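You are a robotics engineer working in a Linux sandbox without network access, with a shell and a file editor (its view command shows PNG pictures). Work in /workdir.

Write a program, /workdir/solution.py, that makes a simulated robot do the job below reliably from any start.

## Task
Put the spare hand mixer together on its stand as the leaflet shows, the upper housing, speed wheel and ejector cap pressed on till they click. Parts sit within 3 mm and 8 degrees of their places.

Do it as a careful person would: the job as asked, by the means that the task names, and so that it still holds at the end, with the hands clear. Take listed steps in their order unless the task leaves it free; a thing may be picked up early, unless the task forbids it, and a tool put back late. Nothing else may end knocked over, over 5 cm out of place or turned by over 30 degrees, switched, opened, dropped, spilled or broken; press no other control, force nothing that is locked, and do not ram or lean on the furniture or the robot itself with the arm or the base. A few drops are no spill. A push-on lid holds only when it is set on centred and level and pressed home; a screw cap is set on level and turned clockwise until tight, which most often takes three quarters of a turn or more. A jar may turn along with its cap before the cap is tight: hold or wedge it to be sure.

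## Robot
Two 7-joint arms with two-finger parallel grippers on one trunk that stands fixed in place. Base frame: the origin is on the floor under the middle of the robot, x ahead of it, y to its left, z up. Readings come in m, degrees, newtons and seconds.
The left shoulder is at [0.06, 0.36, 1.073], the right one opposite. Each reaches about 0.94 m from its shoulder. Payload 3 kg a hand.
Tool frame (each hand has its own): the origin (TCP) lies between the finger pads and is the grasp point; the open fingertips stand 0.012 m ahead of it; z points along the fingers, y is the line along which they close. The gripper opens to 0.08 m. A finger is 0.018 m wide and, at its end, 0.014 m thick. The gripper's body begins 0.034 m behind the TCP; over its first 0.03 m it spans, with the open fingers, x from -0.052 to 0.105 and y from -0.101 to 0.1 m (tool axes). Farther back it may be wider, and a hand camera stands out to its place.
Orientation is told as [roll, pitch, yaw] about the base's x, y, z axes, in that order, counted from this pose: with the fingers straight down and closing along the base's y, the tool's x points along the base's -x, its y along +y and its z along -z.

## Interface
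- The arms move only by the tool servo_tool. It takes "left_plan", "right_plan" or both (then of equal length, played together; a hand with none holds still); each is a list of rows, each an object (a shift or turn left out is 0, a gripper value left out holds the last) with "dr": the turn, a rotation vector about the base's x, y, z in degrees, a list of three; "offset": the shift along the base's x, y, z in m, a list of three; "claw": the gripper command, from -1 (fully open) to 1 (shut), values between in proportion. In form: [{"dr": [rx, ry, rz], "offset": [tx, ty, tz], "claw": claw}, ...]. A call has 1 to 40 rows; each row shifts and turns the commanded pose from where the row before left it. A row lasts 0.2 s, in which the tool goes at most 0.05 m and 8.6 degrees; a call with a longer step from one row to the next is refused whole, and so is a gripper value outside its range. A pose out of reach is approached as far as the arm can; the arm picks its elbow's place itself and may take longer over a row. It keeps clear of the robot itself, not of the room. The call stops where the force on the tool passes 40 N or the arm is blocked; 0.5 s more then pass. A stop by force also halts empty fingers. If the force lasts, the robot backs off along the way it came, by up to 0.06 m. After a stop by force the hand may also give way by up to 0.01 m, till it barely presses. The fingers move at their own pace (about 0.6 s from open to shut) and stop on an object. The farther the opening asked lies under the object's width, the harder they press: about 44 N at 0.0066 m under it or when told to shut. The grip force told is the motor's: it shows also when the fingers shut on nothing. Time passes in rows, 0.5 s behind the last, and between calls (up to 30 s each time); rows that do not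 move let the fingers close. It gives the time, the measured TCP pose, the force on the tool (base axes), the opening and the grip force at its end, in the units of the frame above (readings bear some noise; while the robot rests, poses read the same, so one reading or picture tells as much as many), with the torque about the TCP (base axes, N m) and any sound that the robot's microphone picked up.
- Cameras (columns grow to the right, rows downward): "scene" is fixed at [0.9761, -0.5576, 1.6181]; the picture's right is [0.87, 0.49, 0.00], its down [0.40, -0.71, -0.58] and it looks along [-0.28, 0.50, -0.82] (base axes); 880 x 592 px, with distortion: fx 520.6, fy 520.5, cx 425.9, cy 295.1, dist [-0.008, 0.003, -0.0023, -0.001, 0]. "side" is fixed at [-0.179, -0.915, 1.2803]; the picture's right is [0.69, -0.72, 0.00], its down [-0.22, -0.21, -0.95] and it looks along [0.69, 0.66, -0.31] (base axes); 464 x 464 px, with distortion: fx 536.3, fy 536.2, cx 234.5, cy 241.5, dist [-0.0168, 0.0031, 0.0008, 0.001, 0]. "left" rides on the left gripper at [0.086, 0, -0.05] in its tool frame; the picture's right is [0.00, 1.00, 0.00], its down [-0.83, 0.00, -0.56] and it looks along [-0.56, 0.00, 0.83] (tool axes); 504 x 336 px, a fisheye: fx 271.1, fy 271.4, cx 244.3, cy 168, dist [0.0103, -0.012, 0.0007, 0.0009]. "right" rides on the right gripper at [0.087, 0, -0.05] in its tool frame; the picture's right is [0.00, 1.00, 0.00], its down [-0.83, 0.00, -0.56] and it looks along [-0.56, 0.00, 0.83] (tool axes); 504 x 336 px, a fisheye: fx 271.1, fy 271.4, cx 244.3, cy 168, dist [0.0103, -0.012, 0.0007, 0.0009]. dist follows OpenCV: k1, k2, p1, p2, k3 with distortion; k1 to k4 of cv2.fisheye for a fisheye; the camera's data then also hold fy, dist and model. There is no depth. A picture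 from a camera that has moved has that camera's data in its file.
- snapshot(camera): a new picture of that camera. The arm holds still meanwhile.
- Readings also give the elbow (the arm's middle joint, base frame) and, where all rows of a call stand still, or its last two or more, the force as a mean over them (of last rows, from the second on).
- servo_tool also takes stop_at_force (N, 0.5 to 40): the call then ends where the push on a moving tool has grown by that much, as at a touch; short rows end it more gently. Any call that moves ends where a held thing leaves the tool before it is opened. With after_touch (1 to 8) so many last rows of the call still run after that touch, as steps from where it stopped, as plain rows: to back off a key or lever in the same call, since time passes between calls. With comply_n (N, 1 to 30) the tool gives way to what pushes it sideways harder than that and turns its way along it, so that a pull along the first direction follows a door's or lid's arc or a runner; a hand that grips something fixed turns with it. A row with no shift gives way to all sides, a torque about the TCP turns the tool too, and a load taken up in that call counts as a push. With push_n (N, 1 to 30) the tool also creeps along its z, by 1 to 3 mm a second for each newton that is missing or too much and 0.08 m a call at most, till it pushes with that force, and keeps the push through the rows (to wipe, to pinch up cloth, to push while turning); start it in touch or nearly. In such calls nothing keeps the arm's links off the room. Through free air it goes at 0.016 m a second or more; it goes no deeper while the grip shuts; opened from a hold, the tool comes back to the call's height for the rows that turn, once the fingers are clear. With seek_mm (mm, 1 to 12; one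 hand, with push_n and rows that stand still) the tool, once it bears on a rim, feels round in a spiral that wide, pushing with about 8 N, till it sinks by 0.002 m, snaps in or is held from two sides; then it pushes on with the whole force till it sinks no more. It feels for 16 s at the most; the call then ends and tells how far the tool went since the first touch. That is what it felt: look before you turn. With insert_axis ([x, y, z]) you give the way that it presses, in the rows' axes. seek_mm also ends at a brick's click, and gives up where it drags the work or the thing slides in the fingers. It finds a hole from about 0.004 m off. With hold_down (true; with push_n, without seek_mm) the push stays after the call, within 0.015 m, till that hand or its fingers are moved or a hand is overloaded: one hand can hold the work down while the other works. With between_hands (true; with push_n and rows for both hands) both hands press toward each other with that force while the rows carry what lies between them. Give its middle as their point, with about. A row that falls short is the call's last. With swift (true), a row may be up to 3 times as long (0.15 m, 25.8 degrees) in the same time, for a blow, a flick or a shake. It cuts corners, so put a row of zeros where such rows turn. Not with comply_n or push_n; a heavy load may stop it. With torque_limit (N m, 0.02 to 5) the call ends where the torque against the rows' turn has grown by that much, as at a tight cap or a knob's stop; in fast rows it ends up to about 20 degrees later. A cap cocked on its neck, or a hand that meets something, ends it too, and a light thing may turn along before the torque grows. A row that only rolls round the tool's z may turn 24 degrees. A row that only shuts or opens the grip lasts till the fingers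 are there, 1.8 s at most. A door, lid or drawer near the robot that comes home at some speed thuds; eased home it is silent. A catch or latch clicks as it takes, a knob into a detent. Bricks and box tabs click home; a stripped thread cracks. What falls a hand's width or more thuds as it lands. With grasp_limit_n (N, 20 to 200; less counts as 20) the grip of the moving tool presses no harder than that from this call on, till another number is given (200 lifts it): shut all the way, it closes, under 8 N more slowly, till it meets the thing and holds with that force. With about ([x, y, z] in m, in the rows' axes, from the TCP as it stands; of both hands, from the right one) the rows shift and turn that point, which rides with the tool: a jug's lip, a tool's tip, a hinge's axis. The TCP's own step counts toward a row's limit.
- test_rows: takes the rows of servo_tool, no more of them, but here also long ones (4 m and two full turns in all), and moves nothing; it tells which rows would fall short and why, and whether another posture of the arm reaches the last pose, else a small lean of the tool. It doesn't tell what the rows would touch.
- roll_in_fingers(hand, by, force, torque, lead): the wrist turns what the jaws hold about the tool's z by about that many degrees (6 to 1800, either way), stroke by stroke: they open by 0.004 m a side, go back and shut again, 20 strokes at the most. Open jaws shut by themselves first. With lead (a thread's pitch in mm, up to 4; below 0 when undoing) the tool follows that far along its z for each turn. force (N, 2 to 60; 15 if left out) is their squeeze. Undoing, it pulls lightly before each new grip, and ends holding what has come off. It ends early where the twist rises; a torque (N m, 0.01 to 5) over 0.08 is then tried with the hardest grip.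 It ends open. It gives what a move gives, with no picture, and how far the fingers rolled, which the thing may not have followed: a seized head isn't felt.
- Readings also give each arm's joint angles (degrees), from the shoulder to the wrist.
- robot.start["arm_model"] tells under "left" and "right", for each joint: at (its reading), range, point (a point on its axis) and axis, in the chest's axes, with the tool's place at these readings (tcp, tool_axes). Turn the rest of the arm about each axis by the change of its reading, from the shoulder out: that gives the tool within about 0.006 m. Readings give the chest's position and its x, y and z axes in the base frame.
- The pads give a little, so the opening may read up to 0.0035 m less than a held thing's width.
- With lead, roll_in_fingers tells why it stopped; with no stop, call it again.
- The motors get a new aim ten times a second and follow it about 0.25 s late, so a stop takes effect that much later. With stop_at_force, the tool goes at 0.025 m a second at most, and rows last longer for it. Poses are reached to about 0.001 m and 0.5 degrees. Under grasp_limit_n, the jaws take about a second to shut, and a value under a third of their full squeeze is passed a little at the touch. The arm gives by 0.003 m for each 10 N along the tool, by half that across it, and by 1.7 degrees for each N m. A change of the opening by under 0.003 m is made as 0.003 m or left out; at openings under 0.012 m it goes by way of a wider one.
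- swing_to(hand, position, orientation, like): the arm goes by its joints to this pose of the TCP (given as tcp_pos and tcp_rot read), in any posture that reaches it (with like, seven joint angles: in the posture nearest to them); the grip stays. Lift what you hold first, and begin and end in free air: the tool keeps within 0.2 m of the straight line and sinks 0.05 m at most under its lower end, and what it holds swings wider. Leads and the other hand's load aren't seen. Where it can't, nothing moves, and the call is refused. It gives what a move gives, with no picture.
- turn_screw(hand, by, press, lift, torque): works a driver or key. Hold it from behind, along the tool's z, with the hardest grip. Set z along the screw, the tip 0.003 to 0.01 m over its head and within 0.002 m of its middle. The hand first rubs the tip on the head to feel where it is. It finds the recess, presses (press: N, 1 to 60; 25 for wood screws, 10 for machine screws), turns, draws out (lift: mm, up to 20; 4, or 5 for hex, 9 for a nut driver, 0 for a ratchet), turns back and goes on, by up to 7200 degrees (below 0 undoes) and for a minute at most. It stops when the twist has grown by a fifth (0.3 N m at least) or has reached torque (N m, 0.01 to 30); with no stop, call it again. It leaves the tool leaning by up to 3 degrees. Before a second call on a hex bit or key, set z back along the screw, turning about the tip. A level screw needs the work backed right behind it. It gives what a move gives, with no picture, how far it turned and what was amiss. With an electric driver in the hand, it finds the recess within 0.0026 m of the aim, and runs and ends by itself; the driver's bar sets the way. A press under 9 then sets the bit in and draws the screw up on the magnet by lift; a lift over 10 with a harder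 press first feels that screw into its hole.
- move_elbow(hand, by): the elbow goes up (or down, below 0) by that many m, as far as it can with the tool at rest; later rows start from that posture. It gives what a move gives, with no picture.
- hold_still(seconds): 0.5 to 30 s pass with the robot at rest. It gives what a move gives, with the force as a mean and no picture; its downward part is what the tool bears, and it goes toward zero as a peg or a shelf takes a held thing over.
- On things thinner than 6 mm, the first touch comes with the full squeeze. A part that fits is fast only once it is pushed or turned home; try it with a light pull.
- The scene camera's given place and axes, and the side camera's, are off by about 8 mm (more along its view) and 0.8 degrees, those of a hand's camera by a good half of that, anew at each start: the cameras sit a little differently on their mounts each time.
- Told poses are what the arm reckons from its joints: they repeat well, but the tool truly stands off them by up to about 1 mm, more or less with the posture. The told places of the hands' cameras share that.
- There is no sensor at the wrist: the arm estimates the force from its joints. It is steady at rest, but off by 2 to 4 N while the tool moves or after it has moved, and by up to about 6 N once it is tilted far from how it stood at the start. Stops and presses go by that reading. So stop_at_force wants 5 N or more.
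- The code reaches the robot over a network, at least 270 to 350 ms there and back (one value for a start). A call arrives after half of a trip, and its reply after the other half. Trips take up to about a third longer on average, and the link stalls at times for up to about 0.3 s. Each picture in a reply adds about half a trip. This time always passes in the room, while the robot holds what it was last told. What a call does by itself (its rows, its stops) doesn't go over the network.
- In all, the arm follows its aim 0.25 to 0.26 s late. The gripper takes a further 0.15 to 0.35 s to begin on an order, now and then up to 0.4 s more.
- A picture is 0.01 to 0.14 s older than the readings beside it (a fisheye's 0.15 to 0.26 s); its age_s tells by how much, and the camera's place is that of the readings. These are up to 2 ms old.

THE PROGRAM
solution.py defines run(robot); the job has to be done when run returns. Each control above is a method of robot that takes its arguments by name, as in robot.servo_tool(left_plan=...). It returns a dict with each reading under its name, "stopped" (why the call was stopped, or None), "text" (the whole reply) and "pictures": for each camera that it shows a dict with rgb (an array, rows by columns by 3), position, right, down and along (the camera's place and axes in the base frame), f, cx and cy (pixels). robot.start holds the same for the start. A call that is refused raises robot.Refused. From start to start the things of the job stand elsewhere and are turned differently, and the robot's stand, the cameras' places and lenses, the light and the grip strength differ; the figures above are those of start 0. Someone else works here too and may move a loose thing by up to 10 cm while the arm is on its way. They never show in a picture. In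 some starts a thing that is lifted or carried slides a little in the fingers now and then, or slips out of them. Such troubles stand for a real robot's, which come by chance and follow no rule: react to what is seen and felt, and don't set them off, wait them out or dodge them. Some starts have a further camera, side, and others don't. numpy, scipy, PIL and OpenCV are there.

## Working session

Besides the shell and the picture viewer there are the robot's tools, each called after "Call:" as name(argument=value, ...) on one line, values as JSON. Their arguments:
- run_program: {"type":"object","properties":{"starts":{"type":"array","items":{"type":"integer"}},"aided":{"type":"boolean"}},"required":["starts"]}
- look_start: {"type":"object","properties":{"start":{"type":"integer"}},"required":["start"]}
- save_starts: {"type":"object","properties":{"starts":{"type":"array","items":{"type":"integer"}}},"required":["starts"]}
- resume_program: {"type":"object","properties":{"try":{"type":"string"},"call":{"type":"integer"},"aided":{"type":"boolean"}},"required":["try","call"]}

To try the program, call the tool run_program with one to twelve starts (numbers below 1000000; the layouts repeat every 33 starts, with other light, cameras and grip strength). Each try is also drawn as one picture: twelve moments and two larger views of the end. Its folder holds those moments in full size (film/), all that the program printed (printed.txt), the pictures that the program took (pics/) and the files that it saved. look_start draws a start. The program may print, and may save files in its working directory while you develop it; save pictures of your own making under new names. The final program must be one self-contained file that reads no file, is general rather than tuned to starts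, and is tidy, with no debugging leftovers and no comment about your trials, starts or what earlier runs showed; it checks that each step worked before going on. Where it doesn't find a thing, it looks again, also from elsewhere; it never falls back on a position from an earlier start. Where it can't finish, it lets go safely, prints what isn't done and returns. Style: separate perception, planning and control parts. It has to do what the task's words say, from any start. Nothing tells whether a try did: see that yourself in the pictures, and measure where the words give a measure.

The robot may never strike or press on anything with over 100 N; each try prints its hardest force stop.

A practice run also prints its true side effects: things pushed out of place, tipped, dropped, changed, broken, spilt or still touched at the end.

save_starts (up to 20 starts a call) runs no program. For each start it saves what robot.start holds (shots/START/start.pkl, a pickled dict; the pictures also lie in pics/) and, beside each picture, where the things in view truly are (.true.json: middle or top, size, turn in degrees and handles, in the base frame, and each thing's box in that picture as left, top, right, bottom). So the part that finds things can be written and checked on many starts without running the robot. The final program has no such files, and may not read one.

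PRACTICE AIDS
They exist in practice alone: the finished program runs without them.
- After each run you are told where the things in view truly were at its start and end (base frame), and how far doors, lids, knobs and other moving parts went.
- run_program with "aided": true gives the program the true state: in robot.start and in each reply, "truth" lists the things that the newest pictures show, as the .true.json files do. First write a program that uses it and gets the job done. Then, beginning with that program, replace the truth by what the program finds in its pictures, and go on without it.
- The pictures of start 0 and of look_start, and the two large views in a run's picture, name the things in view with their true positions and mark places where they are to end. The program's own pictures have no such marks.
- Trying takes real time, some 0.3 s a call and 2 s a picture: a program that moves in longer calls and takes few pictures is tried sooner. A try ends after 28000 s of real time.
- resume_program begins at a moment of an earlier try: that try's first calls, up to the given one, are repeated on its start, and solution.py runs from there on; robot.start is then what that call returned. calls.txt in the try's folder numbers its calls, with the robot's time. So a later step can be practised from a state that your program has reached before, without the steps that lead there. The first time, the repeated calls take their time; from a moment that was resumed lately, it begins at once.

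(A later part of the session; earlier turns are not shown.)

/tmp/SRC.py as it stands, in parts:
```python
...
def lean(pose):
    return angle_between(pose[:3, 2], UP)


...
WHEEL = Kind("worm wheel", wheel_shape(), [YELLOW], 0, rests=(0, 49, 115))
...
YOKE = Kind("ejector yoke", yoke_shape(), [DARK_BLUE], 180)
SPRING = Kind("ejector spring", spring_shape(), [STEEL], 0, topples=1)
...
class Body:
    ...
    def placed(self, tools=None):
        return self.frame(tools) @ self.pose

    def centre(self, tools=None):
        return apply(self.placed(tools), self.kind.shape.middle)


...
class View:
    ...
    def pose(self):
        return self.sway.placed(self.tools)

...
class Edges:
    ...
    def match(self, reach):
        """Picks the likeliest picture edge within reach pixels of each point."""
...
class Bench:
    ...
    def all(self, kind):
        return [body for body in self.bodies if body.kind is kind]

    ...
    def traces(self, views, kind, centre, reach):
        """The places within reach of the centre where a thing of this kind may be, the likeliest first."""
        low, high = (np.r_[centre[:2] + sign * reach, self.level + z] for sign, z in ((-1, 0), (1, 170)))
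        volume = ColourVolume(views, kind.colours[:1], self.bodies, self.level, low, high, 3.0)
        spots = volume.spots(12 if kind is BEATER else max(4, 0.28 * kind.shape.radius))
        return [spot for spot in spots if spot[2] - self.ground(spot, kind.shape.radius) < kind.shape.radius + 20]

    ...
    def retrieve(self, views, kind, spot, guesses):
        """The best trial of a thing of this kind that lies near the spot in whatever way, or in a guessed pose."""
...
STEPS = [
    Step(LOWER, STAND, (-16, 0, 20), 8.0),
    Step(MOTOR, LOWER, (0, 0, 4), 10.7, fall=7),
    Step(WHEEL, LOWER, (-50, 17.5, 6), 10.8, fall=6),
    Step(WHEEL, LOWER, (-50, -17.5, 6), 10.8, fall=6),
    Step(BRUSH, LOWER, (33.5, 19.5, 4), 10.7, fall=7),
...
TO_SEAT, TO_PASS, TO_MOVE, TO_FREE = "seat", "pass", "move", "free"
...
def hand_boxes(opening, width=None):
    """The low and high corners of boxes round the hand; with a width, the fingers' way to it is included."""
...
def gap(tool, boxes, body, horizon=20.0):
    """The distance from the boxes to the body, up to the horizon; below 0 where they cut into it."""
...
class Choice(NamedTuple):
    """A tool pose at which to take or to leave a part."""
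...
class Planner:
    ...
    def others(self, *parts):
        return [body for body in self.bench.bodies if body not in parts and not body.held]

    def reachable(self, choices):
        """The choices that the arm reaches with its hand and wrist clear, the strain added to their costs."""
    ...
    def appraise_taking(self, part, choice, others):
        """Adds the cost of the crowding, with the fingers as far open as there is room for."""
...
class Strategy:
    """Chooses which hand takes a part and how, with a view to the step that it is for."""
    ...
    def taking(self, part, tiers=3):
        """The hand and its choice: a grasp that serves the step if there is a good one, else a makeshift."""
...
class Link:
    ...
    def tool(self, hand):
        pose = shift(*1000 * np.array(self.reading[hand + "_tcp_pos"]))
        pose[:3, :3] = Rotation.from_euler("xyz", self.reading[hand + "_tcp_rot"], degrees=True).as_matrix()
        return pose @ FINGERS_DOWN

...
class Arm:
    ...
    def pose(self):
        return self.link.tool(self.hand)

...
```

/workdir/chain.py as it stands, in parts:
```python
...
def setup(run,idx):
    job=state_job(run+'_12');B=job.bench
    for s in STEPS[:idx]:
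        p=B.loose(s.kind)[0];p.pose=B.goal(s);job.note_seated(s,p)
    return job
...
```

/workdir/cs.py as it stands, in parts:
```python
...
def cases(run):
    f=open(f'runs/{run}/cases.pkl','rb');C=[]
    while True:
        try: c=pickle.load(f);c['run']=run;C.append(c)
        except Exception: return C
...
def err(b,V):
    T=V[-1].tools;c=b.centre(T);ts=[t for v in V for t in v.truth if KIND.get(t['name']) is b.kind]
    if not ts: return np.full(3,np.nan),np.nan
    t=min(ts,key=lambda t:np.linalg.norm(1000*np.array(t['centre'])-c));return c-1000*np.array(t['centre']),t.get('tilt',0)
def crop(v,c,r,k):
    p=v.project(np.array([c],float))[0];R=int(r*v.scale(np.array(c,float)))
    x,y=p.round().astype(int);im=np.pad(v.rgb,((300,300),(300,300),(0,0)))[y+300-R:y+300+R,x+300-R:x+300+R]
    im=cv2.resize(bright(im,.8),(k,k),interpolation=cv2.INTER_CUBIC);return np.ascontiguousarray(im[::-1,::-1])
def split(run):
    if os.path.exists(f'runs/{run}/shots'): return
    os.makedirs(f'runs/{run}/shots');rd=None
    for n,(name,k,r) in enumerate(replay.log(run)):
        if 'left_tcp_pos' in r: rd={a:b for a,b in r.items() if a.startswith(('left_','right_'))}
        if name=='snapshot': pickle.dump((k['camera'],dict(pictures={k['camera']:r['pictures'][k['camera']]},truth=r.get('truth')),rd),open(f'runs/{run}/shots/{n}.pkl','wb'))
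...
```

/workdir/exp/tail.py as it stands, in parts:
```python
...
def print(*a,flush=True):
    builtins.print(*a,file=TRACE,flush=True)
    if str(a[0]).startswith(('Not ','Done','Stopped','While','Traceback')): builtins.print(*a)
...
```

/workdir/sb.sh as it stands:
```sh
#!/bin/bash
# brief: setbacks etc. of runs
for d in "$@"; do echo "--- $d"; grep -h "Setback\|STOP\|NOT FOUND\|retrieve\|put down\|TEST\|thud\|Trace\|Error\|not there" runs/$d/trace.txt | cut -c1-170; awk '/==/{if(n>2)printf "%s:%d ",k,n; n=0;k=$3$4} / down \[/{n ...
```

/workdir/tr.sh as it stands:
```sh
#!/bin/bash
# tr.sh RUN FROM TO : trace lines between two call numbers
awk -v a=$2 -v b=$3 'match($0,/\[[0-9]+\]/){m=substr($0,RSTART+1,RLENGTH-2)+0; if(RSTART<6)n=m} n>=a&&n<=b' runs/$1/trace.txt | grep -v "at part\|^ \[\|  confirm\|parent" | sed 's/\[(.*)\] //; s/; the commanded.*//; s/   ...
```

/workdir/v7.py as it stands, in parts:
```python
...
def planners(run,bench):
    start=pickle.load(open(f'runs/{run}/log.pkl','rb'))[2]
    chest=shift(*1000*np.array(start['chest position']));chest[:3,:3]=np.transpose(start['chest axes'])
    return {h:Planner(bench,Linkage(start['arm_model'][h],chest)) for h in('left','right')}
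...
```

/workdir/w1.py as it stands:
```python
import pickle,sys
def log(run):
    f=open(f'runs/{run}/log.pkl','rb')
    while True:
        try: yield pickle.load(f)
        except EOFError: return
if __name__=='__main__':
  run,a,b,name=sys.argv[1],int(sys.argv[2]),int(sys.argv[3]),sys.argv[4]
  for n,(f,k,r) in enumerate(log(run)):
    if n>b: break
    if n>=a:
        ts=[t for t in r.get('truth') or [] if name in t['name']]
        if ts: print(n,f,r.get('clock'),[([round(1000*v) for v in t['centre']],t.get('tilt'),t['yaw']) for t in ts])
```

```bash
cd /workdir && cat src/g_bench.py; sed -n 68,223p src/c_shapes.py | grep -n "yoke" -A10 | head -30; sed -n 135,223p src/c_shapes.py
```

```text
class Bench:
    """What is known about the things on the table."""

    SURE, DOUBTFUL = 0.4, 0.22      # the likeness from which a thing counts as seen, and below which it does not

    def __init__(self):
        self.level = TABLE_HEIGHT
        self.bodies = []
        self.missing = []       # parts that have to be searched for, each where it was last believed to be
        self.finds = []         # the kind and the place of all that searches have turned up

    def all(self, kind):
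        return [body for body in self.bodies if body.kind is kind]

    def loose(self, kind):
        return [body for body in self.all(kind) if body.carrier is None]

    def goal(self, step):
        return self.all(step.parent)[0].placed() @ step.seat

    def lose(self, body, tools=None):
        """Notes that a part's place is no longer known."""
        if body in self.bodies:
            self.bodies.remove(body)
            self.missing.append(Body(body.kind, body.placed(tools)))

    def regain(self, missing, body):
        self.missing.remove(missing)
        self.bodies.append(body)
        self.finds.append((body.kind, body.centre()))

    def discover(self, views, kind):
        """Looks in the views for one more thing of this kind, where such things stand at first."""
        board = self.all(BOARD)[0] if kind in BOARD_WARE else None
        level = self.level + (BOARD_TOP if board else 0)
        guesses = []
        for view in views:
            if kind is BEATER:
                spots = [spot for spot in apply(board.pose, BOARD_SOCKETS)
                         if all(np.linalg.norm(spot - other.pose[:3, 3]) > 30 for other in self.all(BEATER))]
            else:
                spots = colour_spots(view, kind, level, [body for body in self.bodies if body is not board])
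            if board:
                spots = [spot for spot in spots if board.kind.shape.spans(apply(inverse(board.pose), spot))]
            guesses.append(recognise(view, kind, spots[:3], level, self.bodies))
        poses = distinct(kind, [guess.pose @ twin for guess in guesses if guess for twin in kind.look_alikes])
        trials = [self.trial(views, Body(kind, pose, spread=LEANING if kind is BEATER else RESTING)) for pose in poses]
        value, body = max(trials, key=worth, default=(0.0, None))
        self.dbg = [round(t[0], 2) for t in sorted(trials, key=worth)[::-1]]  # DEV
        if value < (self.SURE if kind.shape.radius < 120 else self.DOUBTFUL):
            return None
        self.bodies.append(body)
        return body

    def trial(self, views, body):
        """Fits a guessed body to the views; tells how much speaks for it, and the body."""
        value = match_all(views, body, self.bodies) * body.kind.odds(body.pose)
        if body.kind in (CAP, DIAL):
            value *= 0.5 + 0.5 * right_way_up(views, body)
        return value * (1 if self.bears(body) else 0.6) * (1 - self.buried(body)) ** 2, body

    def buried(self, body):
        """The share of the body that is inside other things."""
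        points = apply(body.pose, body.kind.shape.cloud[::len(body.kind.shape.cloud) // 100 + 1])
        inside = [other.kind.shape.encloses(apply(inverse(other.placed()), points)) for other in self.bodies if not other.held]
        return np.any(inside, axis=0).mean()

    def bears(self, body):
        """Tells whether the body rests on the table or on something else, rather than floats or sinks in."""
        points = apply(body.pose, body.kind.shape.cloud)
        height = points[:, 2].min() - self.level
        return abs(height) < 3 or height > 0 and KDTree(self.cloud()).query(points)[0].min() < 6.5

    def traces(self, views, kind, centre, reach):
        """The places within reach of the centre where a thing of this kind may be, the likeliest first."""
        low, high = (np.r_[centre[:2] + sign * reach, self.level + z] for sign, z in ((-1, 0), (1, 170)))
        volume = ColourVolume(views, kind.colours[:1], self.bodies, self.level, low, high, 3.0)
        spots = volume.spots(12 if kind is BEATER else max(4, 0.28 * kind.shape.radius))
        return [spot for spot in spots if spot[2] - self.ground(spot, kind.shape.radius) < kind.shape.radius + 20]

    def ground(self, point, reach):
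        """The height of the highest thing within reach of the plumb line under a point."""
        cloud = self.cloud()
        under = (np.linalg.norm(cloud[:, :2] - point[:2], axis=1) < reach) & (cloud[:, 2] < point[2])
        return cloud[under, 2].max(initial=self.level)

    def cloud(self):
        """Points on all things that are not held."""
        return np.concatenate([apply(body.placed(), body.kind.shape.cloud) for body in self.bodies if not body.held])

    def retrieve(self, views, kind, spot, guesses):
        """The best trial of a thing of this kind that lies near the spot in whatever way, or in a guessed pose."""
        shape, reach, random = kind.shape, 1.6 * kind.shape.radius + 8, np.random.default_rng(0)
        volume = ColourVolume(views, kind.colours, self.bodies, self.level, spot - reach, spot + reach, reach / 60 + 0.5)
        poses, level, slack = distinct(kind, volume.poses(shape, spot)), self.ground(spot + 5 * UP, 6), 5 + shape.radius / 4
        spots = [spot, *(patch for patch in volume.spots(0.4 * shape.radius)[:1] if np.linalg.norm(patch - spot) > slack)]

        def best_of(poses, reach, count):
            bodies = [Body(kind, pose, spread=TUMBLED) for pose in poses]
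            bodies.sort(key=lambda body: -converge(views, body, self.bodies, reach) * kind.odds(body.pose))
            return [self.trial(views, Body(kind, pose, spread=TUMBLED))
                    for pose in distinct(kind, [body.pose for body in bodies])[:count]]

        trials = best_of(guesses, (5, 5, 3), 4) + best_of(poses, (6, 6, 6), 8)
        trials += best_of([pose for rest in kind.ways_to_lie() for pose in swivelled(kind, rest, spots, level)],
                          (slack, slack, 2), 8)
        for _ in range(3):
            leaders = distinct(kind, [body.pose for _, body in sorted(trials, key=worth, reverse=True)])[:3]
            trials += best_of([varied for pose in leaders for varied in variations(kind, pose, random)], (6, 6, 6), 8)
        value, body = max(trials, key=worth)
        self.dbg = [(round(t[0], 2), round(lean(t[1].pose))) for t in sorted(trials, key=worth)[::-1][:5]];self.trials = trials  # DEV
        body.strayed = True
        if kind in (SPRING, BRUSH) and lean(body.pose) > 90:    # these are the same upside down
            body.pose = body.pose @ shift(*shape.middle) @ turn(x=180) @ shift(*-shape.middle)
        if kind.period == 0:
            body.pose = body.pose @ turn(z=np.degrees(np.arctan2(body.pose[2, 1], body.pose[2, 0])))
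        self.lay_flat(views, body, level)
        in_vain = sum(other is kind and np.linalg.norm(centre - body.centre()) < 5 for other, centre in self.finds)
        return value * 0.88 ** (in_vain + (len(views) < 2)), body

    def lay_flat(self, views, body, level):
        """Puts a thing that nearly rests on the level in one of its ways exactly so, if the views agree."""
        kind, found, centre = body.kind, body.pose, body.centre()
        ups = [(rest @ spin)[2, :3] for rest in kind.ways_to_lie() for spin in kind.spins]
        up = found[:3, :3] @ max(ups, key=lambda up: up @ found[2, :3])
        angle = angle_between(up, UP)
        flat = kind.laid(shift(*centre) @ turn(*unit(np.cross(up, UP)) * angle) @ shift(*-centre) @ found, level)
        if angle < min(18, 300 / kind.shape.radius) and abs(apply(flat, kind.shape.middle)[2] - centre[2]) < 5:
            before, body.pose = match_all(views, body, self.bodies), flat
            if match_all(views, body.believe(RESTING), self.bodies) < before - 0.08:
                body.pose = found
            elif lean(body.pose) < 1:
                body.stand_at(level)

    def calibrate(self, views, anchors):
        """Fits the cameras' mounts, and the table's height, to large things that are seen from several places."""
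        unknowns = [*{view.camera: None for view in views}, *anchors]
        for anchor in anchors:
            anchor.believe((20, 20, 10, 0.05, 0.05, 20))
        pads = [(view, finger) for view in views for finger in view.fingers]
        sightings = [(view, anchor) for view in views for anchor in anchors if Edges(view, anchor).in_sight > 0.4]
        solve([Edges(*pad).match(2) for pad in pads]
              + [aligned(view, anchor, self.bodies, 15)[1] for view, anchor in sightings], unknowns, 3)
        fit(pads + sightings, unknowns, self.bodies, (4, 3, 2, 2, 2))
        level = np.mean([anchor.pose[2, 3] for anchor in anchors])
        if abs(level - self.level) > 2.5:
            self.level = level
        for anchor in anchors:
            anchor.stand_at(self.level).believe((20, 20, 0.05, 0.02, 0.02, 20))
        fit(pads + sightings, unknowns, self.bodies, (2, 2))

    def refind(self, view, body):
        """Finds a resting thing anew near its believed place; it is left as it was if it is not there."""
        believed, kind = body.pose, body.kind
        yaws = np.array([-2, -1, 0, 1, 2]) * np.clip(400 / kind.shape.radius, 4, 15)
        if kind.period == 0 or body.strayed:
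            yaws = [0]
        body.believe(LEANING if kind in (BEATER, WHEEL) or lean(believed) > 3 else RESTING)
        results = []
        for twin in kind.look_alikes[:1 if body.strayed else 2]:
            poses = [nudged(believed, [0, 0, 0, 0, 0, yaw]) @ twin for yaw in yaws]
            results.append((best_match(view, body, poses, self.bodies, 6 if body.strayed else 12, 2), body.pose))
        value, body.pose = max(results, key=lambda result: result[0])
        self.dbg = [round(r[0], 2) for r in results]  # DEV
        if value < 0.3:
            body.pose = believed
            return False
        if kind.period == 0 and lean(believed) <= 3:
            body.pose = body.pose @ turn(z=heading(inverse(body.pose) @ believed))
        return True

    def refit(self, view, body, spread):
        """Corrects the pose of a thing that is near its believed place, and tells how like it is."""
        believed = body.pose
        if Edges(view, body, self.bodies).in_sight < 0.15:
            return 0.0
        body.believe(spread)
        value = best_match(view, body, [body.resting_pose()], self.bodies, 5)
        self.dbg = [round(value, 2)]  # DEV
        if value < 0.3:
            body.pose = believed
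        return value

    def refit_held(self, view, part, spread):
        """Corrects the pose of a part in the fingers, where it can shift and turn about the point between them."""
        tool, others = view.tools[part.carrier], [body for body in self.bodies if body is not part]
        level = Body(None, upright(tool @ turn(z=90), tool[2, 3]) @ turn(z=90))
        results = []
        for slide in (0, 5, 14):
            pinch = Body(None, np.eye(4), level, spread)
            seen = Body(part.kind, inverse(level.pose) @ tool @ part.pose, pinch)
            if slide:
                solve([aligned(view, seen, others, slide)[1]], [pinch])
            fit([(view, seen)], [pinch], others)
            surprise = np.sum((difference(pinch.pose, np.eye(4)) / spread) ** 2)
            results.append((likeness([view], seen, others) - 0.008 * slide - min(0.015 * surprise, 0.08), seen))
        value, seen = max(results, key=lambda result: result[0])
        self.dbg = [round(value, 2), difference(seen.carrier.pose, np.eye(4))]  # DEV
        if value >= 0.25:
            part.pose = inverse(tool) @ seen.placed()
19:def yoke_shape():
20-    shape = Shape(1.0).box(18, 56, 0, 8.3).lathe([(3.45, 8), (3.45, 22.2), (1.7, 24)])
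21-    for y in (-17.5, 17.5):
22-        shape.outline(circle(4.8, 0), shift(0, y, 8.3)).outline(circle(4.8, 0), shift(y=y) @ turn(x=180))
23-    return shape
24-
25-
26-def spring_shape():
27-    shape = Shape(0.7).lathe([(6.4, 1.2), (6.4, 14.6)], caps=(False, False), crease=0)
28-    for z in (0.8, 15):
29-        wire = [(5.7 + 0.8 * np.cos(a), z + 0.8 * np.sin(a)) for a in np.radians(np.arange(-90, 271, 45))]
--
130:YOKE = Kind("ejector yoke", yoke_shape(), [DARK_BLUE], 180)
131-SPRING = Kind("ejector spring", spring_shape(), [STEEL], 0, topples=1)
132-UPPER = Kind("upper housing", upper_housing_shape(), [WHITE, GREY], twin=180, rests=(0,), topples=0.8)
133-CAP = Kind("ejector cap", cap_shape(), [RED], 0)
134-DIAL = Kind("speed wheel", speed_wheel_shape(), [GREY, BLACK], 0)
135-BEATER = Kind("beater", beater_shape(), [STEEL], 90, twin=45, rests=(82,), topples=1)
136-FINGER = Kind("finger", finger_shape(), [BLACK])
137-
138-BOARD_WARE = (BEATER, WHEEL, SPRING)
139-BOARD_TOP = 8.0
140-BOARD_SOCKETS = [(-70, 35.5, BOARD_TOP), (10, 35.5, BOARD_TOP)]


# Colours are ranges of log(red / green), log(blue / green) and log(brightness), less those of the table top.
GREEN = ((-0.90, -0.25), (-0.10, 0.20), (-2.5, 0.4))
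LIGHT_BLUE = ((-0.50, -0.25), (0.30, 0.48), (-0.7, 0.3))
DARK_BLUE = ((-0.90, -0.20), (0.47, 1.00), (-2.0, 0.1))
RED = ((0.38, 1.40), (-0.20, 0.25), (-2.0, 0.3))
COPPER = ((0.29, 0.90), (-1.80, -0.20), (-1.8, 0.5))
BRASS = ((0.09, 0.34), (-1.80, -0.30), (-1.8, 0.6))
YELLOW = ((-0.10, 0.12), (-1.00, -0.20), (-1.5, 0.5))
GREY = ((-0.22, -0.01), (0.07, 0.33), (-1.6, -0.15))
BLACK = ((-0.15, 0.12), (-0.08, 0.28), (-2.8, -0.75))
WHITE = ((-0.14, -0.02), (0.05, 0.23), (-0.4, 0.9))
STEEL = ((-0.27, -0.02), (0.04, 0.31), (-1.8, 0.9))


class Kind:
    """A kind of thing and how to know it. Its first colour is the one that it is searched by."""

    def __init__(self, name, shape, colours, period=360, twin=None, rests=(0, 90), topples=0.92):
        self.name, self.shape, self.colours = name, shape, colours
        self.rests = rests      # the leans at which it can be put on a table
        self.topples = topples  # how readily it comes to lie on its side, from 0 to 1
        self.sure = 0.42 if STEEL in colours else 0.35     # the likeness from which a search for it ends
        self.period = period    # the turn about z after which it is the same; 0 if it is round
        self.spins = [turn(z=angle) for angle in range(0, 360, period or 15)]
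        self.look_alikes = [np.eye(4)]
        if twin:                # a turn about its middle after which it has nearly the same outline
            self.look_alikes.append(shift(*shape.middle) @ turn(z=twin) @ shift(*-shape.middle))

    def offset(self, pose, reference):
        """How far apart two poses are, in mm and in degrees, where turns that change nothing do not count."""
        local = inverse(reference) @ pose
        twist = wrap(heading(local), self.period) if self.period else 0.0
        return np.linalg.norm(apply(local, self.shape.middle) - self.shape.middle), np.hypot(lean(local), twist)

    def laid(self, pose, level=0.0):
        """The pose raised or lowered until the thing touches the level."""
        return shift(z=level - apply(pose, self.shape.cloud)[:, 2].min()) @ pose

    def ways_to_lie(self):
        """A pose on the height 0 for each side that the thing may come to rest on."""
        sides = np.arange(0, max(self.period, 1), np.clip(self.period / 2, 1, 90))
        return [self.laid(turn(y=rest) @ turn(z=side)) for rest in self.rests for side in (sides if rest % 180 else [0])]

    def odds(self, pose):
        """How likely the thing is to rest at this lean, against standing upright."""
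        return self.topples ** (lean(pose) / 90)

    def alike(self, pose, reference):
        far, angle = self.offset(pose, reference)
        return far < 0.2 * self.shape.radius and angle < 300 / self.shape.radius


LEAFLET = Kind("leaflet", leaflet_shape(), [WHITE])
BOARD = Kind("drying board", board_shape(), [LIGHT_BLUE], twin=180)
STAND = Kind("stand", stand_shape(), [GREY, BLACK], twin=180)
LOWER = Kind("lower housing", lower_housing_shape(), [GREEN], twin=180, rests=(0,), topples=0.6)
MOTOR = Kind("motor", motor_shape(), [COPPER, GREY, WHITE, BLACK], twin=180, topples=0.85)
WHEEL = Kind("worm wheel", wheel_shape(), [YELLOW], 0, rests=(0, 49, 115))
BRUSH = Kind("brush holder", brush_shape(), [BRASS], 180, twin=90)
SWITCH = Kind("speed switch", switch_shape(), [BLACK, RED], 180, twin=90)
YOKE = Kind("ejector yoke", yoke_shape(), [DARK_BLUE], 180)
SPRING = Kind("ejector spring", spring_shape(), [STEEL], 0, topples=1)
UPPER = Kind("upper housing", upper_housing_shape(), [WHITE, GREY], twin=180, rests=(0,), topples=0.8)
CAP = Kind("ejector cap", cap_shape(), [RED], 0)
DIAL = Kind("speed wheel", speed_wheel_shape(), [GREY, BLACK], 0)
BEATER = Kind("beater", beater_shape(), [STEEL], 90, twin=45, rests=(82,), topples=1)
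FINGER = Kind("finger", finger_shape(), [BLACK])

BOARD_WARE = (BEATER, WHEEL, SPRING)
BOARD_TOP = 8.0
BOARD_SOCKETS = [(-70, 35.5, BOARD_TOP), (10, 35.5, BOARD_TOP)]

TABLE_HEIGHT = 740.0                            # a first guess, which the survey corrects
WORK_AREA = np.array([[545, -680], [1060, 480]])

# How far a pose may be off: along and about x, y and z of its frame.
RESTING = (20, 20, 0.1, 0.1, 0.1, 20)
LEANING = (20, 20, 0.1, 1, 1, 20)
SETTLED = (2, 2, 0.1, 0.05, 0.05, 2)
SEATED = (2, 2, 1, 2, 2, 3)
TUMBLED = (5, 5, 5, 15, 15, 15)

# The same for a thing in the fingers: z is up and y the line along which they close.
GRIPPED = (1.5, 0.3, 0.3, 0.3, 0.5, 0.5)
SNATCHED = (2, 0.5, 1, 2, 3, 2)
SAGGED = (0.5, 0.3, 3, 0.3, 1, 0.5)
SWUNG = (1.5, 0.5, 3, 1, 4, 1)
```

```bash
cd /workdir && grep -H "left the tool" runs/02[1-7]*/trace.txt | grep -v "(test)" | sed 's/runs.//; s/.trace.txt: */ /; s/STOP stopped in//; s/: the held.*//' > /tmp/real.txt; wc -l /tmp/real.txt; cat > w3.py <<'E'
from w1 import log
import re,numpy as np,collections
E=collections.defaultdict(list)
for l in open('/tmp/real.txt'):
    m=re.match(r'(\S+) \[(\d+)\] +row (\d+) \((\w+)',l)
    if m: E[m[1]].append((int(m[2]),int(m[3]),m[4]))
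for run,ev in E.items():
    H=[]
    try:
      for n,(f,k,r) in enumerate(log(run)):
        H.append((f,k,{a:b for a,b in r.items() if a in('clock','left_tcp_pos','right_tcp_pos','truth')}))
        if n>=ev[-1][0]+12: break
    except Exception as e: print(run,e);continue
    for n,row,h in ev:
        g=max(i for i in range(n) if H[i][0]=='servo_tool' and H[i][1].get(h+'_plan',[{}])[0].get('claw')==1)
        rows=[len(H[i][1].get(h+'_plan',[])) for i in range(g+1,n+1) if H[i][0]=='servo_tool']
        p0,p1=(1000*np.array(H[i][2][h+'_tcp_pos']) for i in(g,n))
        t=min(H[g][2]['truth'],key=lambda t:np.linalg.norm(1000*np.array(t['centre'])-p0)) if H[g][2].get('truth') else None
        print(run[1:3],run[9:],n,t and t['name'][:14],'rows',rows,'at',row,'t=%.1f'%(H[n][2]['clock']-H[g][2]['clock']),'d=%.0f dz=%.0f'%(np.linalg.norm((p1-p0)[:2]),(p1-p0)[2]),p1.round())
E
python w3.py
```

```text
25 /tmp/real.txt
22 123 193 ejector spring rows [6, 26] at 11 t=5.6 d=109 dz=96 [767. 160. 861.]
25 331 38 mixer motor rows [6, 22] at 4 t=3.9 d=0 dz=72 [637.  -4. 850.]
25 331 103 worm wheel rows [6, 22] at 7 t=4.7 d=41 dz=73 [785. 170. 856.]
25 337 297 ejector spring rows [6, 36] at 11 t=6.6 d=4 dz=37 [615.  93. 794.]
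25 339 311 ejector spring rows [6, 28] at 18 t=8.3 d=199 dz=45 [628.  86. 872.]
25 347 25 lower mixer ho rows [6] at 6 t=2.5 d=0 dz=25 [610. 172. 795.]
25 347 289 ejector cap rows [6, 34] at 14 t=6.6 d=87 dz=169 [ 784. -302.  925.]
26 201 74 spare beater rows [7] at 5 t=2.1 d=0 dz=45 [663. 377. 808.]
26 337 198 upper mixer ho rows [6, 30] at 5 t=4.4 d=1 dz=107 [ 793. -484.  934.]
26 339 19 lower mixer ho rows [6] at 6 t=2.7 d=1 dz=25 [604. 213. 794.]
26 349 250 spare beater rows [7, 40] at 27 t=8.6 d=196 dz=130 [746.  87. 990.]
26 351 296 spare beater rows [7, 34] at 17 t=6.9 d=142 dz=110 [783. 107. 970.]
26 351 325 spare beater rows [7, 33] at 12 t=6.3 d=46 dz=40 [741. 144. 818.]
27 353 80 worm wheel rows [6, 21] at 10 t=5.8 d=128 dz=73 [800.  69. 856.]
27 353 288 worm wheel rows [6, 38] at 12 t=6.2 d=38 dz=47 [728. 121. 811.]
27 353 481 ejector yoke rows [6, 35] at 21 t=9.9 d=29 dz=29 [ 618. -178.  790.]
27 353 741 spare beater rows [7, 31] at 17 t=6.5 d=203 dz=143 [ 771.  142. 1004.]
27 358 196 speed switch rows [6, 31] at 27 t=9.4 d=9 dz=48 [ 615. -321.  805.]
27 358 218 speed switch rows [6, 24] at 16 t=7.0 d=55 dz=30 [ 618. -322.  784.]
27 361 19 lower mixer ho rows [6, 19] at 11 t=6.1 d=176 dz=48 [702. -57. 818.]
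27 361 149 worm wheel rows [6, 22] at 7 t=5.0 d=30 dz=72 [810. 159. 857.]
27 361 642 upper mixer ho rows [6, 29] at 10 t=5.8 d=44 dz=133 [ 813. -361.  959.]
27 362 68 mixer motor rows [6] at 5 t=2.4 d=0 dz=25 [608.  -7. 804.]
27 363 20 lower mixer ho rows [6, 24] at 23 t=8.1 d=281 dz=44 [727. -87. 814.]
27 363 211 ejector yoke rows [6, 11] at 7 t=4.9 d=19 dz=30 [ 621. -106.  794.]
```

```bash
cd /workdir && ./tr.sh 027_start357 223 300 130 | grep -v "^ \["; for s in 354 356 358 359 360 362 363; do ./sb.sh 027_start$s | grep -v "retrieve\|put down\|TEST\|test\|slipped out\|thud\|left the tool"; done
```

```text
[223] retrieve [ 635. -226.3 752. ] 0.77 err[0.4 0.3 0. ] yaw-0 lean0/0
[223] plan right 0.26 (18, 0.128, 'seat', 15.0) [-0.1 0. -1. ] [[-0. -0.1 -1. ]
[225] pre [0.81] err[ 0.5 -0.1 -0. ] yaw-0 lean0/0 [ 0.1 -0.4 -0. -0. 0. 0.1]
[229] gripped 17.10 18 [ 0.4 0. 0.4 -0. -0.2 0. ]
[230] taken 0.66 [ 0.4 0.1 -0.2 -0. 0.1 -0. ] err[ 0.1 -0.2 -0.2] yaw-0 lean0/0
[234] in hand 0.53 [ 0. -0.1 0. -0. 0. -0. ] err[-0.7 -0.2 -0.5] yaw-0 lean0/0
[240] down [0. 0.] 11.72 [ 0.2 0. 11.7 0.3 -0. 0.2] [-0.2, -0.1, 0.5]
[245] down [-1. -0.5] 11.84 [-0.5 -0.1 11.8 -0.3 -0. 0.2] [-0.3, 0.1, 0.2]
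[248] down [-1. 1.] 12.03 [-0.9 0.8 12. 0.3 -0. 0.2] [0.1, 0.4, 1.3]
[251] down [ 1. -1.] 11.63 [ 1.4 -0.9 11.6 -0.3 -0. -0.3] [-0.9, 0.8, -0.3]
[255] down [ 0. -1.] 11.53 [ 0.2 -0.7 11.5 -0.2 -0. 0.2] [0.9, 0.0, -1.1]
[258] down [0. 1.] 11.73 [ 0.2 1.1 11.7 0.1 -0. -0.2] [0.5, 0.1, -0.3]
[262] down [1. 0.] 11.92 [ 1.7 -0.4 11.9 0.1 -0. -0.2] [1.1, 0.4, -0.8]
[266] down [1. 0.5] 11.62 [ 1.8 0.9 11.6 0.1 -0. -0.2] [0.4, -1.0, 0.9]
[269] down [-1. -1.] 11.73 [-0.2 -1.3 11.7 0.1 -0.4 -0.2] [0.4, -0.6, -0.5]
[272] down [-1.5 0. ] 11.70 [-1. 0.3 11.7 -0. 0.1 -0.2] [-0.9, -0.3, 0.2]
[275] down [-1.5 -0.5] 11.74 [-0.9 -0.7 11.7 -0. 0.1 -0.2] [-0.6, -0.3, -1.2]
[278] down [-0.5 1.5] 11.83 [-0.1 1.5 11.8 0.1 -0.2 0. ] [-0.8, 0.0, -0.3]
[282] down [ 0.5 -1.5] 11.83 [ 2.1 -0.8 11.8 -0.4 -0.1 0.1] [-0.2, -0.5, -0.2]
[285] down [ 0.5 -1.5] -0.17 [ 0.1 -2.4 -0.2 -0. -0.1 0. ] [-1.2, -1.5, 2.2]
[289] == ejector spring 771.20
[289] plan left 3.07 (13, 0.45, 'seat', 15.0) [ 0.1 -0.2 -1. ] [[ 0.3 0. -1. ]
[293] pre [0.68] err[ 0.2 -0.2 -0.1] yaw0 lean0/0 [ 0.5 0.2 -0. 0. 0. 0. ]
[296] gripped 12.20 13 [-0.1 -0. -0.4 -0. 0.3 -0. ]
[299] in hand 0.59 [-0.1 0.1 0.6 0. 0.1 0. ] err[ 1.2 -0.9 -1. ] yaw0 lean0/0
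--- 027_start354
Setback: the fingers met something over the ejector spring.
Setback: the fingers met something over the ejector spring.
ejectorspring:6 beater1065.60:3 
--- 027_start356
Setback: no hand can take the beater where it is.
beater1306.80:5 
--- 027_start358
Setback: the beater has slipped in the fingers.
Setback: the beater meets something over its place.

--- 027_start359
beater1102.50:4 
--- 027_start360
[13] not there [0.22, 0.21] err[ -1.3 -54.6  -0.2] yaw-0 lean0/0
Setback: the lower housing is not where it was.
Setback: the fingers met something over the beater.
ejectorcap:4 speedwheel:4 
--- 027_start362
[53] not there [0.04, 0.08] err[ 11.5 -83.3  -0. ] yaw4 lean0/0
Setback: the motor is not where it was.
speedwheel:5 beater1021.90:3 
--- 027_start363
Setback: the beater has slipped in the fingers.
ejectorcap:4 speedwheel:4 
```

```bash
cd /workdir && export OMP_NUM_THREADS=1 OPENBLAS_NUM_THREADS=1 && cat > w4.py <<'E'
from v7 import *
run,n0,idx=sys.argv[1],int(sys.argv[2]),int(sys.argv[3]);split(run)
c=[c for c in cases(run) if c['f']=='retrieve' and c['n'][-1]>=n0][0]
bench,V,A=setup(c);val,part=bench.retrieve(V,*A);bench.bodies.append(part);print(val,part.centre(),part.pose.round(2))
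PP=planners(run,bench)
cv2.imwrite('view/w4.png',np.hstack([crop(v,part.centre(),130,420) for v in V])[...,::-1])
for h,P in PP.items():
  for src in (square_grasps,skew_grasps):
    G=src(part);spun=[part.placed()@s for s in part.kind.spins]
    C=[Choice(g.cost,p@g.pose,g) for g in G for p in spun[:1 if g.use==TO_FREE else None]]
    C=[c for c in C if c.tool[2,2]<-.5 and abs(c.tool[2,1])<.6];R=P.reachable(C)
    print(h,src.__name__,len(C),len(R),sum(P.appraise_taking(part,c,P.others(part)).cost<np.inf for c in R[:400]),collections.Counter(min(P.others(part),key=lambda b:gap(c.tool,hand_boxes(c.grasp.width+8,c.grasp.width),b)).kind.name for c in R[:400]) if (collections:=__import__('collections')) else 0)
E
python w4.py 027_start361 777 13
```

```text
0.5701212329966906 [856.98  55.67 755.81] [[  0.09  -0.1    0.99 786.8 ]
 [  0.9    0.44  -0.04  58.54]
 [ -0.43   0.89   0.13 746.64]
 [  0.     0.     0.     1.  ]]
left square_grasps 2208 84 0 Counter({'upper housing': 84})
left skew_grasps 6682 595 0 Counter({'upper housing': 356, 'drying board': 40, 'stand': 4})
right square_grasps 2208 2 0 Counter({'upper housing': 2})
right skew_grasps 6682 0 0 Counter()
```

View /workdir/view/w4.png

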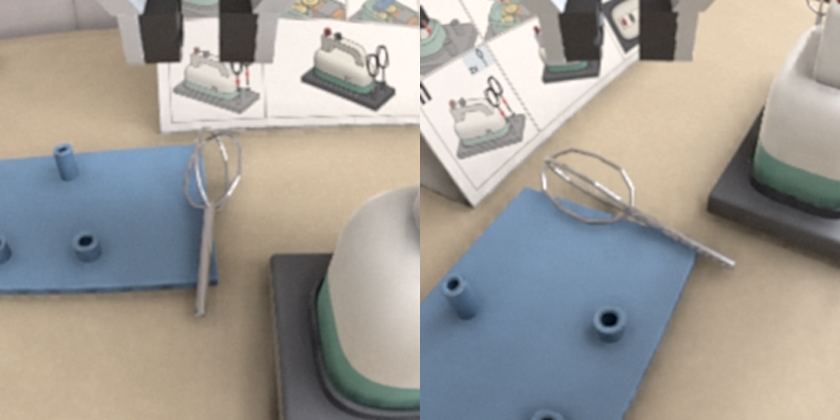

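```bash
cd /workdir && export OMP_NUM_THREADS=1 OPENBLAS_NUM_THREADS=1 && cat > w5.py <<'E'
from v7 import *
rows=[]
for run,n0 in (('027_start355',260),('027_start361',408)):
    split(run)
    c=[c for c in cases(run) if c['f']=='retrieve' and c['n'][-1]>=n0][0]
    bench,V,A=setup(c);t=[t for v in V for t in v.truth if 'spring' in t['name']][-1];p=1000*np.array(t['centre']);print(p,t.get('tilt'))
    rows.append(np.hstack([crop(v,p,60,330) for v in V]))
    val,part=bench.retrieve(V,SPRING,p+[2,-2,2],[]);print(val,bench.dbg,err(part,V),lean(part.pose))
    bench.bodies.append(part);S=Strategy(bench,planners(run,bench),STEPS[8]);h,ch=S.taking(part);print(h,ch.cost,ch.grasp and ch.grasp[1:])
    bench.bodies.remove(part)
    print(np.array(bench.traces(V,SPRING,p[:2],200))[:6])
cv2.imwrite('view/w4.png',np.vstack(rows)[...,::-1])
E
python w5.py; cat src/f_find.py | sed -n 60,181p
```

```text
[760. -15. 772.] 0
0.6761636630146253 [(0.68, 2), (0.67, 2), (0.67, 178), (0.67, 178), (0.67, 2)] (array([ 0.09, -0.54,  2.69]), 0) 1.7235700643918468
left inf None
[[ 713.  -71.  746.]
 [ 953. -185.  746.]
 [ 953.  -17.  746.]
 [ 911. -164.  746.]
 [ 710. -110.  758.]
 [ 713.  -53.  794.]]
[754. -60. 785.] 62
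0.6573194363030791 [(0.66, 123), (0.66, 63), (0.65, 116), (0.64, 116), (0.64, 116)] (array([ 1.02,  0.45, -1.21]), 62) 57.28987425158877
left inf None
[[ 713.  -83.  746.]
 [ 710.  -89.  779.]
 [ 704. -131.  764.]
 [ 710.  -59.  785.]
 [ 938.  133.  743.]
 [ 938.  103.  746.]]


def right_way_up(views, knob):
    """The share of the views of a knob's ends that show the dark bore in its foot, and none in its top."""
    votes = []
    for view, end in product(views, (turn(x=180), shift(z=knob.kind.shape.bounds[1, 2]))):
        face = knob.pose @ end
        if angle_between(face[:3, 2], view.eye - face[:3, 3]) < 65:
            pixels = view.project(apply(face, [[0, 0, 0], *circle(6.5, 0)]))
            middle, *ring = sample(view.tints, pixels[None])[0, :, 2]
            votes.append((middle < np.median(ring) - 0.4) == (end[2, 2] < 0))
    return np.mean(votes) if votes else 1.0


def best_match(view, body, poses, others, reach, keep=3):
    """Tries the body at these poses, each within reach mm, refines the best and tells how like it is."""
    tried = []
    for body.pose in poses:
        tried.append((*aligned(view, body, others, reach), body.pose))
    results = []
    for _, edges, pose in sorted(tried, key=lambda t: -t[0])[:keep]:
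        body.pose = body.prior = pose
        solve([edges], [body])
        fit([(view, body)], [body], others)
        results.append((likeness([view], body, others), body.pose, pose))
    value, body.pose, body.prior = max(results, key=lambda result: result[0])
    return value


def colour_spots(view, kind, level, others):
    """Where patches of the kind's colour and size lie over the table, the clearest first."""
    shape, cell = kind.shape, 2.0
    ground = np.meshgrid(*(np.arange(low, high, cell) for low, high in WORK_AREA.T))
    points = np.dstack([*ground, np.full_like(ground[0], level + min(0.6 * shape.bounds[1, 2], 40))])
    pixels = view.project(points)
    free = 1 - cv2.dilate(view.covered([*others, *view.fingers]), np.ones((5, 5), np.uint8))
    mask = sample(view.coloured(kind.colours[:1]) * free, pixels) * view.shows(pixels)
    width = (12 if kind is MOTOR else min(0.4 * shape.radius, 60)) / cell
    narrow, wide = (cv2.GaussianBlur(mask, (0, 0), k * width, borderType=cv2.BORDER_CONSTANT) for k in (1, 2))
    response = narrow - 0.8 * wide
    peaks = (response == ndimage.maximum_filter(response, int(3 * width) + 1)) & (response > 0.02)
    return list(points[peaks][np.argsort(-response[peaks])])


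def distinct(kind, poses):
    """The poses without those that are much like an earlier one."""
    kept = []
    for pose in poses:
        if not any(kind.alike(pose, other) for other in kept):
            kept.append(pose)
    return kept


def swivelled(kind, rest, spots, level):
    """The poses of a thing that rests on the level in this way, at each spot and turned every way."""
    shape, poses = kind.shape, []
    for yaw in np.arange(0, max(kind.period, 1) if lean(rest) < 1 else 360, np.clip(600 / shape.radius, 6, 20)):
        pose = shift(z=level) @ turn(z=yaw) @ rest
        poses += [shift(*spot[:2] - apply(pose, shape.middle)[:2]) @ pose for spot in spots]
    return poses


def variations(kind, pose, random):
    """The pose turned about the thing's middle: far about each of its axes, and a little in any way."""
    turns = [*(axis * angle for axis in np.eye(3)[:3 if kind.period else 2] for angle in (-90, -45, -20, 20, 45, 90, 180)),
             *random.normal(size=(8, 3)) * 200 / kind.shape.radius]
    return [pose @ shift(*kind.shape.middle) @ turn(*vector) @ shift(*-kind.shape.middle) for vector in turns]


def recognise(view, kind, spots, level, others):
    """The thing of this kind that best fits one of the spots, standing on the level."""
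    poses = swivelled(kind, np.eye(4), spots, level)
    if kind is LEAFLET:
        poses = [pose for pose in poses if pose[0, 1] > 0.7]    # its page faces the robot
    body = Body(kind, np.eye(4), spread=LEANING if kind is BEATER else RESTING)
    return body if poses and best_match(view, body, poses, others, 6 + 0.3 * kind.shape.radius, 5) > 0.2 else None


class ColourVolume:
    """A grid in a box of space that tells where all the views show one of some colours."""

    def __init__(self, views, colours, others, level, low, high, cell):
        self.low, self.cell = np.maximum(low, [*WORK_AREA[0], level - 2 * cell]), cell
        grid = np.stack(np.meshgrid(*map(np.arange, self.low, high, [cell] * 3), indexing="ij"), axis=-1)
        votes = voters = 0
        for view in views:
            mask = view.coloured(colours)
            rivals = [body for body in others if np.sum(view.covered([body]) * (mask - 0.25)) > 0]
            free = 1 - cv2.dilate(view.covered(rivals + view.fingers), np.ones((5, 5), np.uint8))
            free = (free * view.over_table(level)).astype(np.float32)
            pixels = view.project(grid.reshape(-1, grid.shape[2], 3))
            seen = sample(free, pixels) * view.shows(pixels)
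            votes, voters = votes + seen * sample(mask, pixels), voters + seen
        self.values = (votes / np.maximum(voters, 1.7)).reshape(grid.shape[:3]) ** 2
        self.values[grid[..., 2] < level - cell] = 0

    def blurred(self, width):
        return ndimage.gaussian_filter(self.values, width / self.cell, mode="constant")

    def spots(self, width):
        """The middles of the patches of about this width, the clearest first."""
        response = self.blurred(width) - self.blurred(2.5 * width)
        peaks = response == ndimage.maximum_filter(response, int(5 * width / self.cell) | 1)
        peaks &= response > max(0.004, 0.15 * response.max())
        return list(self.low + self.cell * np.argwhere(peaks)[np.argsort(-response[peaks])])

    def poses(self, shape, spot, chains=64):
        """Poses near the spot in which the shape lies best within the colour, the best first."""
        random, middle = np.random.default_rng(0), shape.cloud.mean(axis=0)
        points = random.permutation(shape.cloud)[:200] - middle
        turns, places = np.tile(np.eye(3), (chains, 1, 1)), np.tile(spot, (chains, 1))
        for width in np.geomspace(3, 0.03, 20):
            values = self.blurred(max(0.6 * self.cell, 0.15 * shape.radius * min(width, 0.6)))
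            steps = random.normal(size=(chains, 80, 6)) * width * (np.arange(80) > 0)[:, None]
            twists = Rotation.from_rotvec(steps[..., 3:].reshape(-1, 3)).as_matrix().reshape(chains, 80, 3, 3)
            turns, places = twists @ turns[:, None], places[:, None] + steps[..., :3] * shape.radius * 0.4 / (1 + width)
            cells = (points @ turns.transpose(0, 1, 3, 2) + places[:, :, None] - self.low) / self.cell
            scores = ndimage.map_coordinates(values, cells.reshape(-1, 3).T, order=1).reshape(chains, 80, -1).mean(axis=2)
            turns, places, scores = (v[np.arange(chains), scores.argmax(axis=1)] for v in (turns, places, scores))
        poses = np.tile(np.eye(4), (chains, 1, 1))
        poses[:, :3, :3], poses[:, :3, 3] = turns, places - turns @ middle
        return [poses[i] for i in np.argsort(-scores) if scores[i] > 0.75 * scores.max()]
```

View /workdir/view/w4.png

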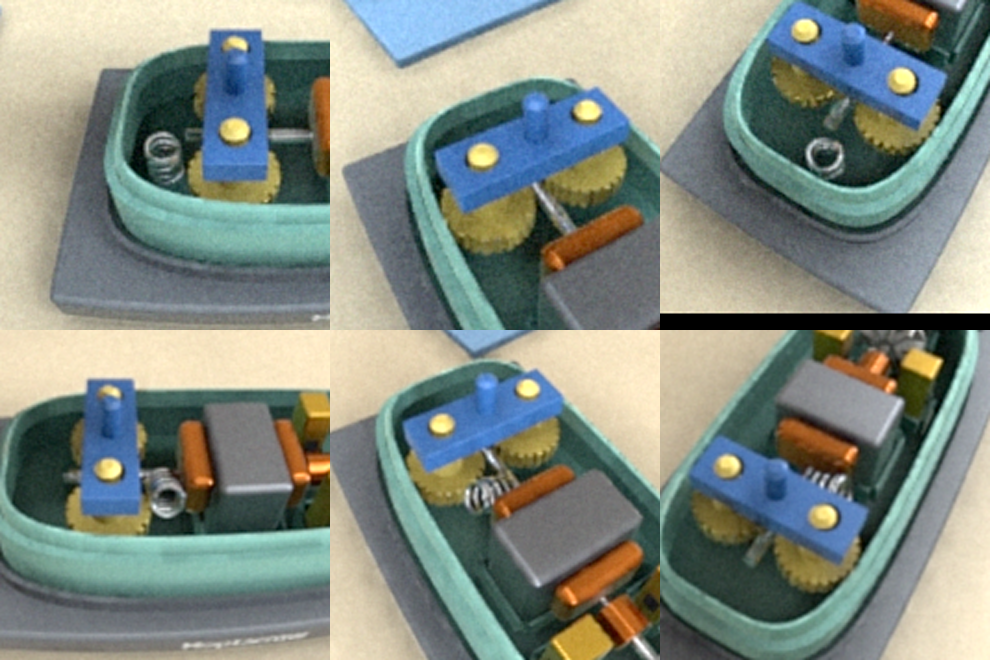

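```bash
cd /workdir && export OMP_NUM_THREADS=1 OPENBLAS_NUM_THREADS=1 && cat > w6.py <<'E'
from v7 import *
for run,n0 in (('027_start355',260),('027_start361',408)):
    c=[c for c in cases(run) if c['f']=='retrieve' and c['n'][-1]>=n0][0]
    bench,V,A=setup(c);t=[t for v in V for t in v.truth if 'spring' in t['name']][-1];p=1000*np.array(t['centre'])
    val,part=bench.retrieve(V,SPRING,p+[2,-2,2],[])
    bench.bodies.append(part);PP=planners(run,bench)
    for out in ([],bench.all(YOKE),bench.all(YOKE)+bench.all(WHEEL)):
        keep=list(bench.bodies);bench.bodies[:]=[b for b in keep if b not in out]
        P=PP['right'];res=[]
        for src in (square_grasps,skew_grasps):
            G=src(part);spun=[part.placed()@s for s in part.kind.spins]
            C=[Choice(g.cost,p@g.pose,g) for g in G for p in spun[:1 if g.use==TO_FREE else None]]
            C=[c for c in C if c.tool[2,2]<-.5 and abs(c.tool[2,1])<.6];R=P.reachable(C)
            near=[b for b in P.others(part) if np.linalg.norm(b.centre()-p)<150]
            for sp in (8,4):
              g=[min((gap(c.tool,hand_boxes(c.grasp.width+sp,c.grasp.width),b,3),b.kind.name) for b in near) for c in R[::max(1,len(R)//700)]]
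              res.append((len(R),sp,round(max(g)[0],1),max(g)[1],sum(x[0]>.3 for x in g)))
        print(run,len(out),res);bench.bodies[:]=keep
E
timeout 550 python w6.py
```

```text
027_start355 0 [(2614, 8, -4.1, 'lower housing', 0), (2614, 4, -3.7, 'lower housing', 0), (2320, 8, -3.7, 'worm wheel', 0), (2320, 4, -3.7, 'worm wheel', 0)]
027_start355 1 [(2614, 8, -2.7, 'lower housing', 0), (2614, 4, -1.8, 'lower housing', 0), (2320, 8, -3.7, 'worm wheel', 0), (2320, 4, -3.5, 'lower housing', 0)]
027_start355 3 [(2614, 8, -0.7, 'lower housing', 0), (2614, 4, -0.5, 'lower housing', 0), (2320, 8, -1.3, 'lower housing', 0), (2320, 4, 0.6, 'lower housing', 1)]
027_start361 0 [(1613, 8, -5.8, 'worm wheel', 0), (1613, 4, -4.6, 'motor', 0), (1986, 8, -3.7, 'lower housing', 0), (1986, 4, -3.7, 'lower housing', 0)]
027_start361 1 [(1613, 8, -5.8, 'worm wheel', 0), (1613, 4, -4.6, 'motor', 0), (1986, 8, -2.6, 'motor', 0), (1986, 4, -2.6, 'motor', 0)]
027_start361 3 [(1613, 8, -5.1, 'lower housing', 0), (1613, 4, -4.3, 'motor', 0), (1986, 8, -2.1, 'lower housing', 0), (1986, 4, -2.0, 'motor', 0)]
```

```bash
cd /workdir && grep -B9 "fingers met something" runs/027_start354/trace.txt runs/027_start360/trace.txt -h | grep -v "^ \[\|confirm" | sed 's/\[(.*)\] //' | cut -c1-150; grep -h -B6 -A3 "meets something" runs/027_start358/trace.txt | cut -c1-150;  grep -h -B2 -A3 "no hand" runs/027_start356/trace.txt | sed 's/\[(.*)\] //'| cut -c1-150
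```

```text
[244] traces [766.3 205.2] [[764.3 242.2 761. ]
[250] retrieve [764.3 242.2 761. ] 0.62 err[ 0.9 -0.2 -0.6] yaw0 lean0/0
[250] plan left 3.34 (13, 0.45, 'seat', 15.0) [ 0.3  0.  -1. ] [[ 0.3  0.  -1. ]
[252] pre [0.59] err[ 2.6 -0.1 -0.6] yaw0 lean0/0 [ 1.6  0.1 -0.  -0.   0.   0. ]
[256] at part 8.91 [-2.7 -0.2  8.5 -0.   0.3  0. ]
Setback: the fingers met something over the ejector spring.
[257] == ejector spring 761.00
[263] retrieve [767.6 241.9 755.4] 0.55 err[-0.7  0.2  1.3] yaw0 lean4/0
[263] plan left 2.71 (13, 0.45, 'seat', 15.0) [ 0.2 -0.1 -1. ] [[ 0.3  0.  -1. ]
[265] pre [0.62] err[-1.   0.   1.3] yaw0 lean3/0 [-0.4 -0.2 -0.  -0.3  0.   9.4]
[270] at part 7.10 [-2.1  0.8  6.8  0.2  0.  -0.1]
Setback: the fingers met something over the ejector spring.
--
[450] traces [806.  128.1] [[891.  201.1 758. ]
[454] retrieve [891.  201.1 758. ] 0.60 err[ 1.4 -0.5 -0.8] yaw-0 lean84/85
[454] plan left 63.08 (6, 4.445600000000001, 'move', 8.0) [ 0.6  0.2 -0.8] [[-0.8 -0.2  0.5]
[456] pre [0.51] err[ 1.5  0.7 -1.1] yaw-0 lean84/85 [-0.3  1.6  0.  -0.4  0.1 -0.4]
[460] at part 2.53 [-1.1 -0.6  2.3  0.4 -0.1 -0. ]
Setback: the fingers met something over the beater.
[497]   in hand 0.50 [ 0.8  0.   0.1  0.5 -2.2 -0.2] err[ 1.8 -2.5  0.9] yaw1 lean2/4
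[497]   taker 1.76 [ 0.2  1.  -0.1] [ 0.5 -0.8 -0.4]
[501]   taker sees [0.51] [-3.7 -0.1 -1.9  0.6  0.9 -0.6] err[-0.8 -3.3 -1.2] yaw0 lean4/4
[503] at part -0.19 [0.3 0.2 0.6 0.1 0.1 0.1]
[504] gripped 4.60 6 [-0.8 -0.  -0.1 -0.  -0.   0. ]
[511]   in hand 0.33 [-0.4  0.1 -0.2  0.1  0.5 -0.3] err[-0.5 -3.7  5.7] yaw0 lean1/1
Setback: the beater meets something over its place.
[516] == beater 1581.90
[516] put down 25.32 0.02 [574.9 144.7 747.8] 82.00 [ 0.1  0.  -1. ]
[519]   in hand 0.40 [-0.3  0.1 -0.   0.   0.2 -0. ] err[ 4.5 -0.2  4.4] yaw-2 lean82/80
[500]   confirm beater 0.38 [ 0.4 -1.7 -1.8 -0.2  0.3  0.9] err[ 1.2  0.5 -2.1] yaw-6 lean0/2
[500] == beater 1552.70
Setback: no hand can take the beater where it is.
[500] == beater 1552.70
[506] retrieve [903.8 190.1 755.3] 0.54 err[-1.1  0.3  1.9] yaw5 lean87/87
[506] plan left 72.98 (35.59379212709153, 19.600305834986777, 'free', 15.0) [ 0.5 -0.2 -0.8] [[ -0.3  -0.9   0.3]
```

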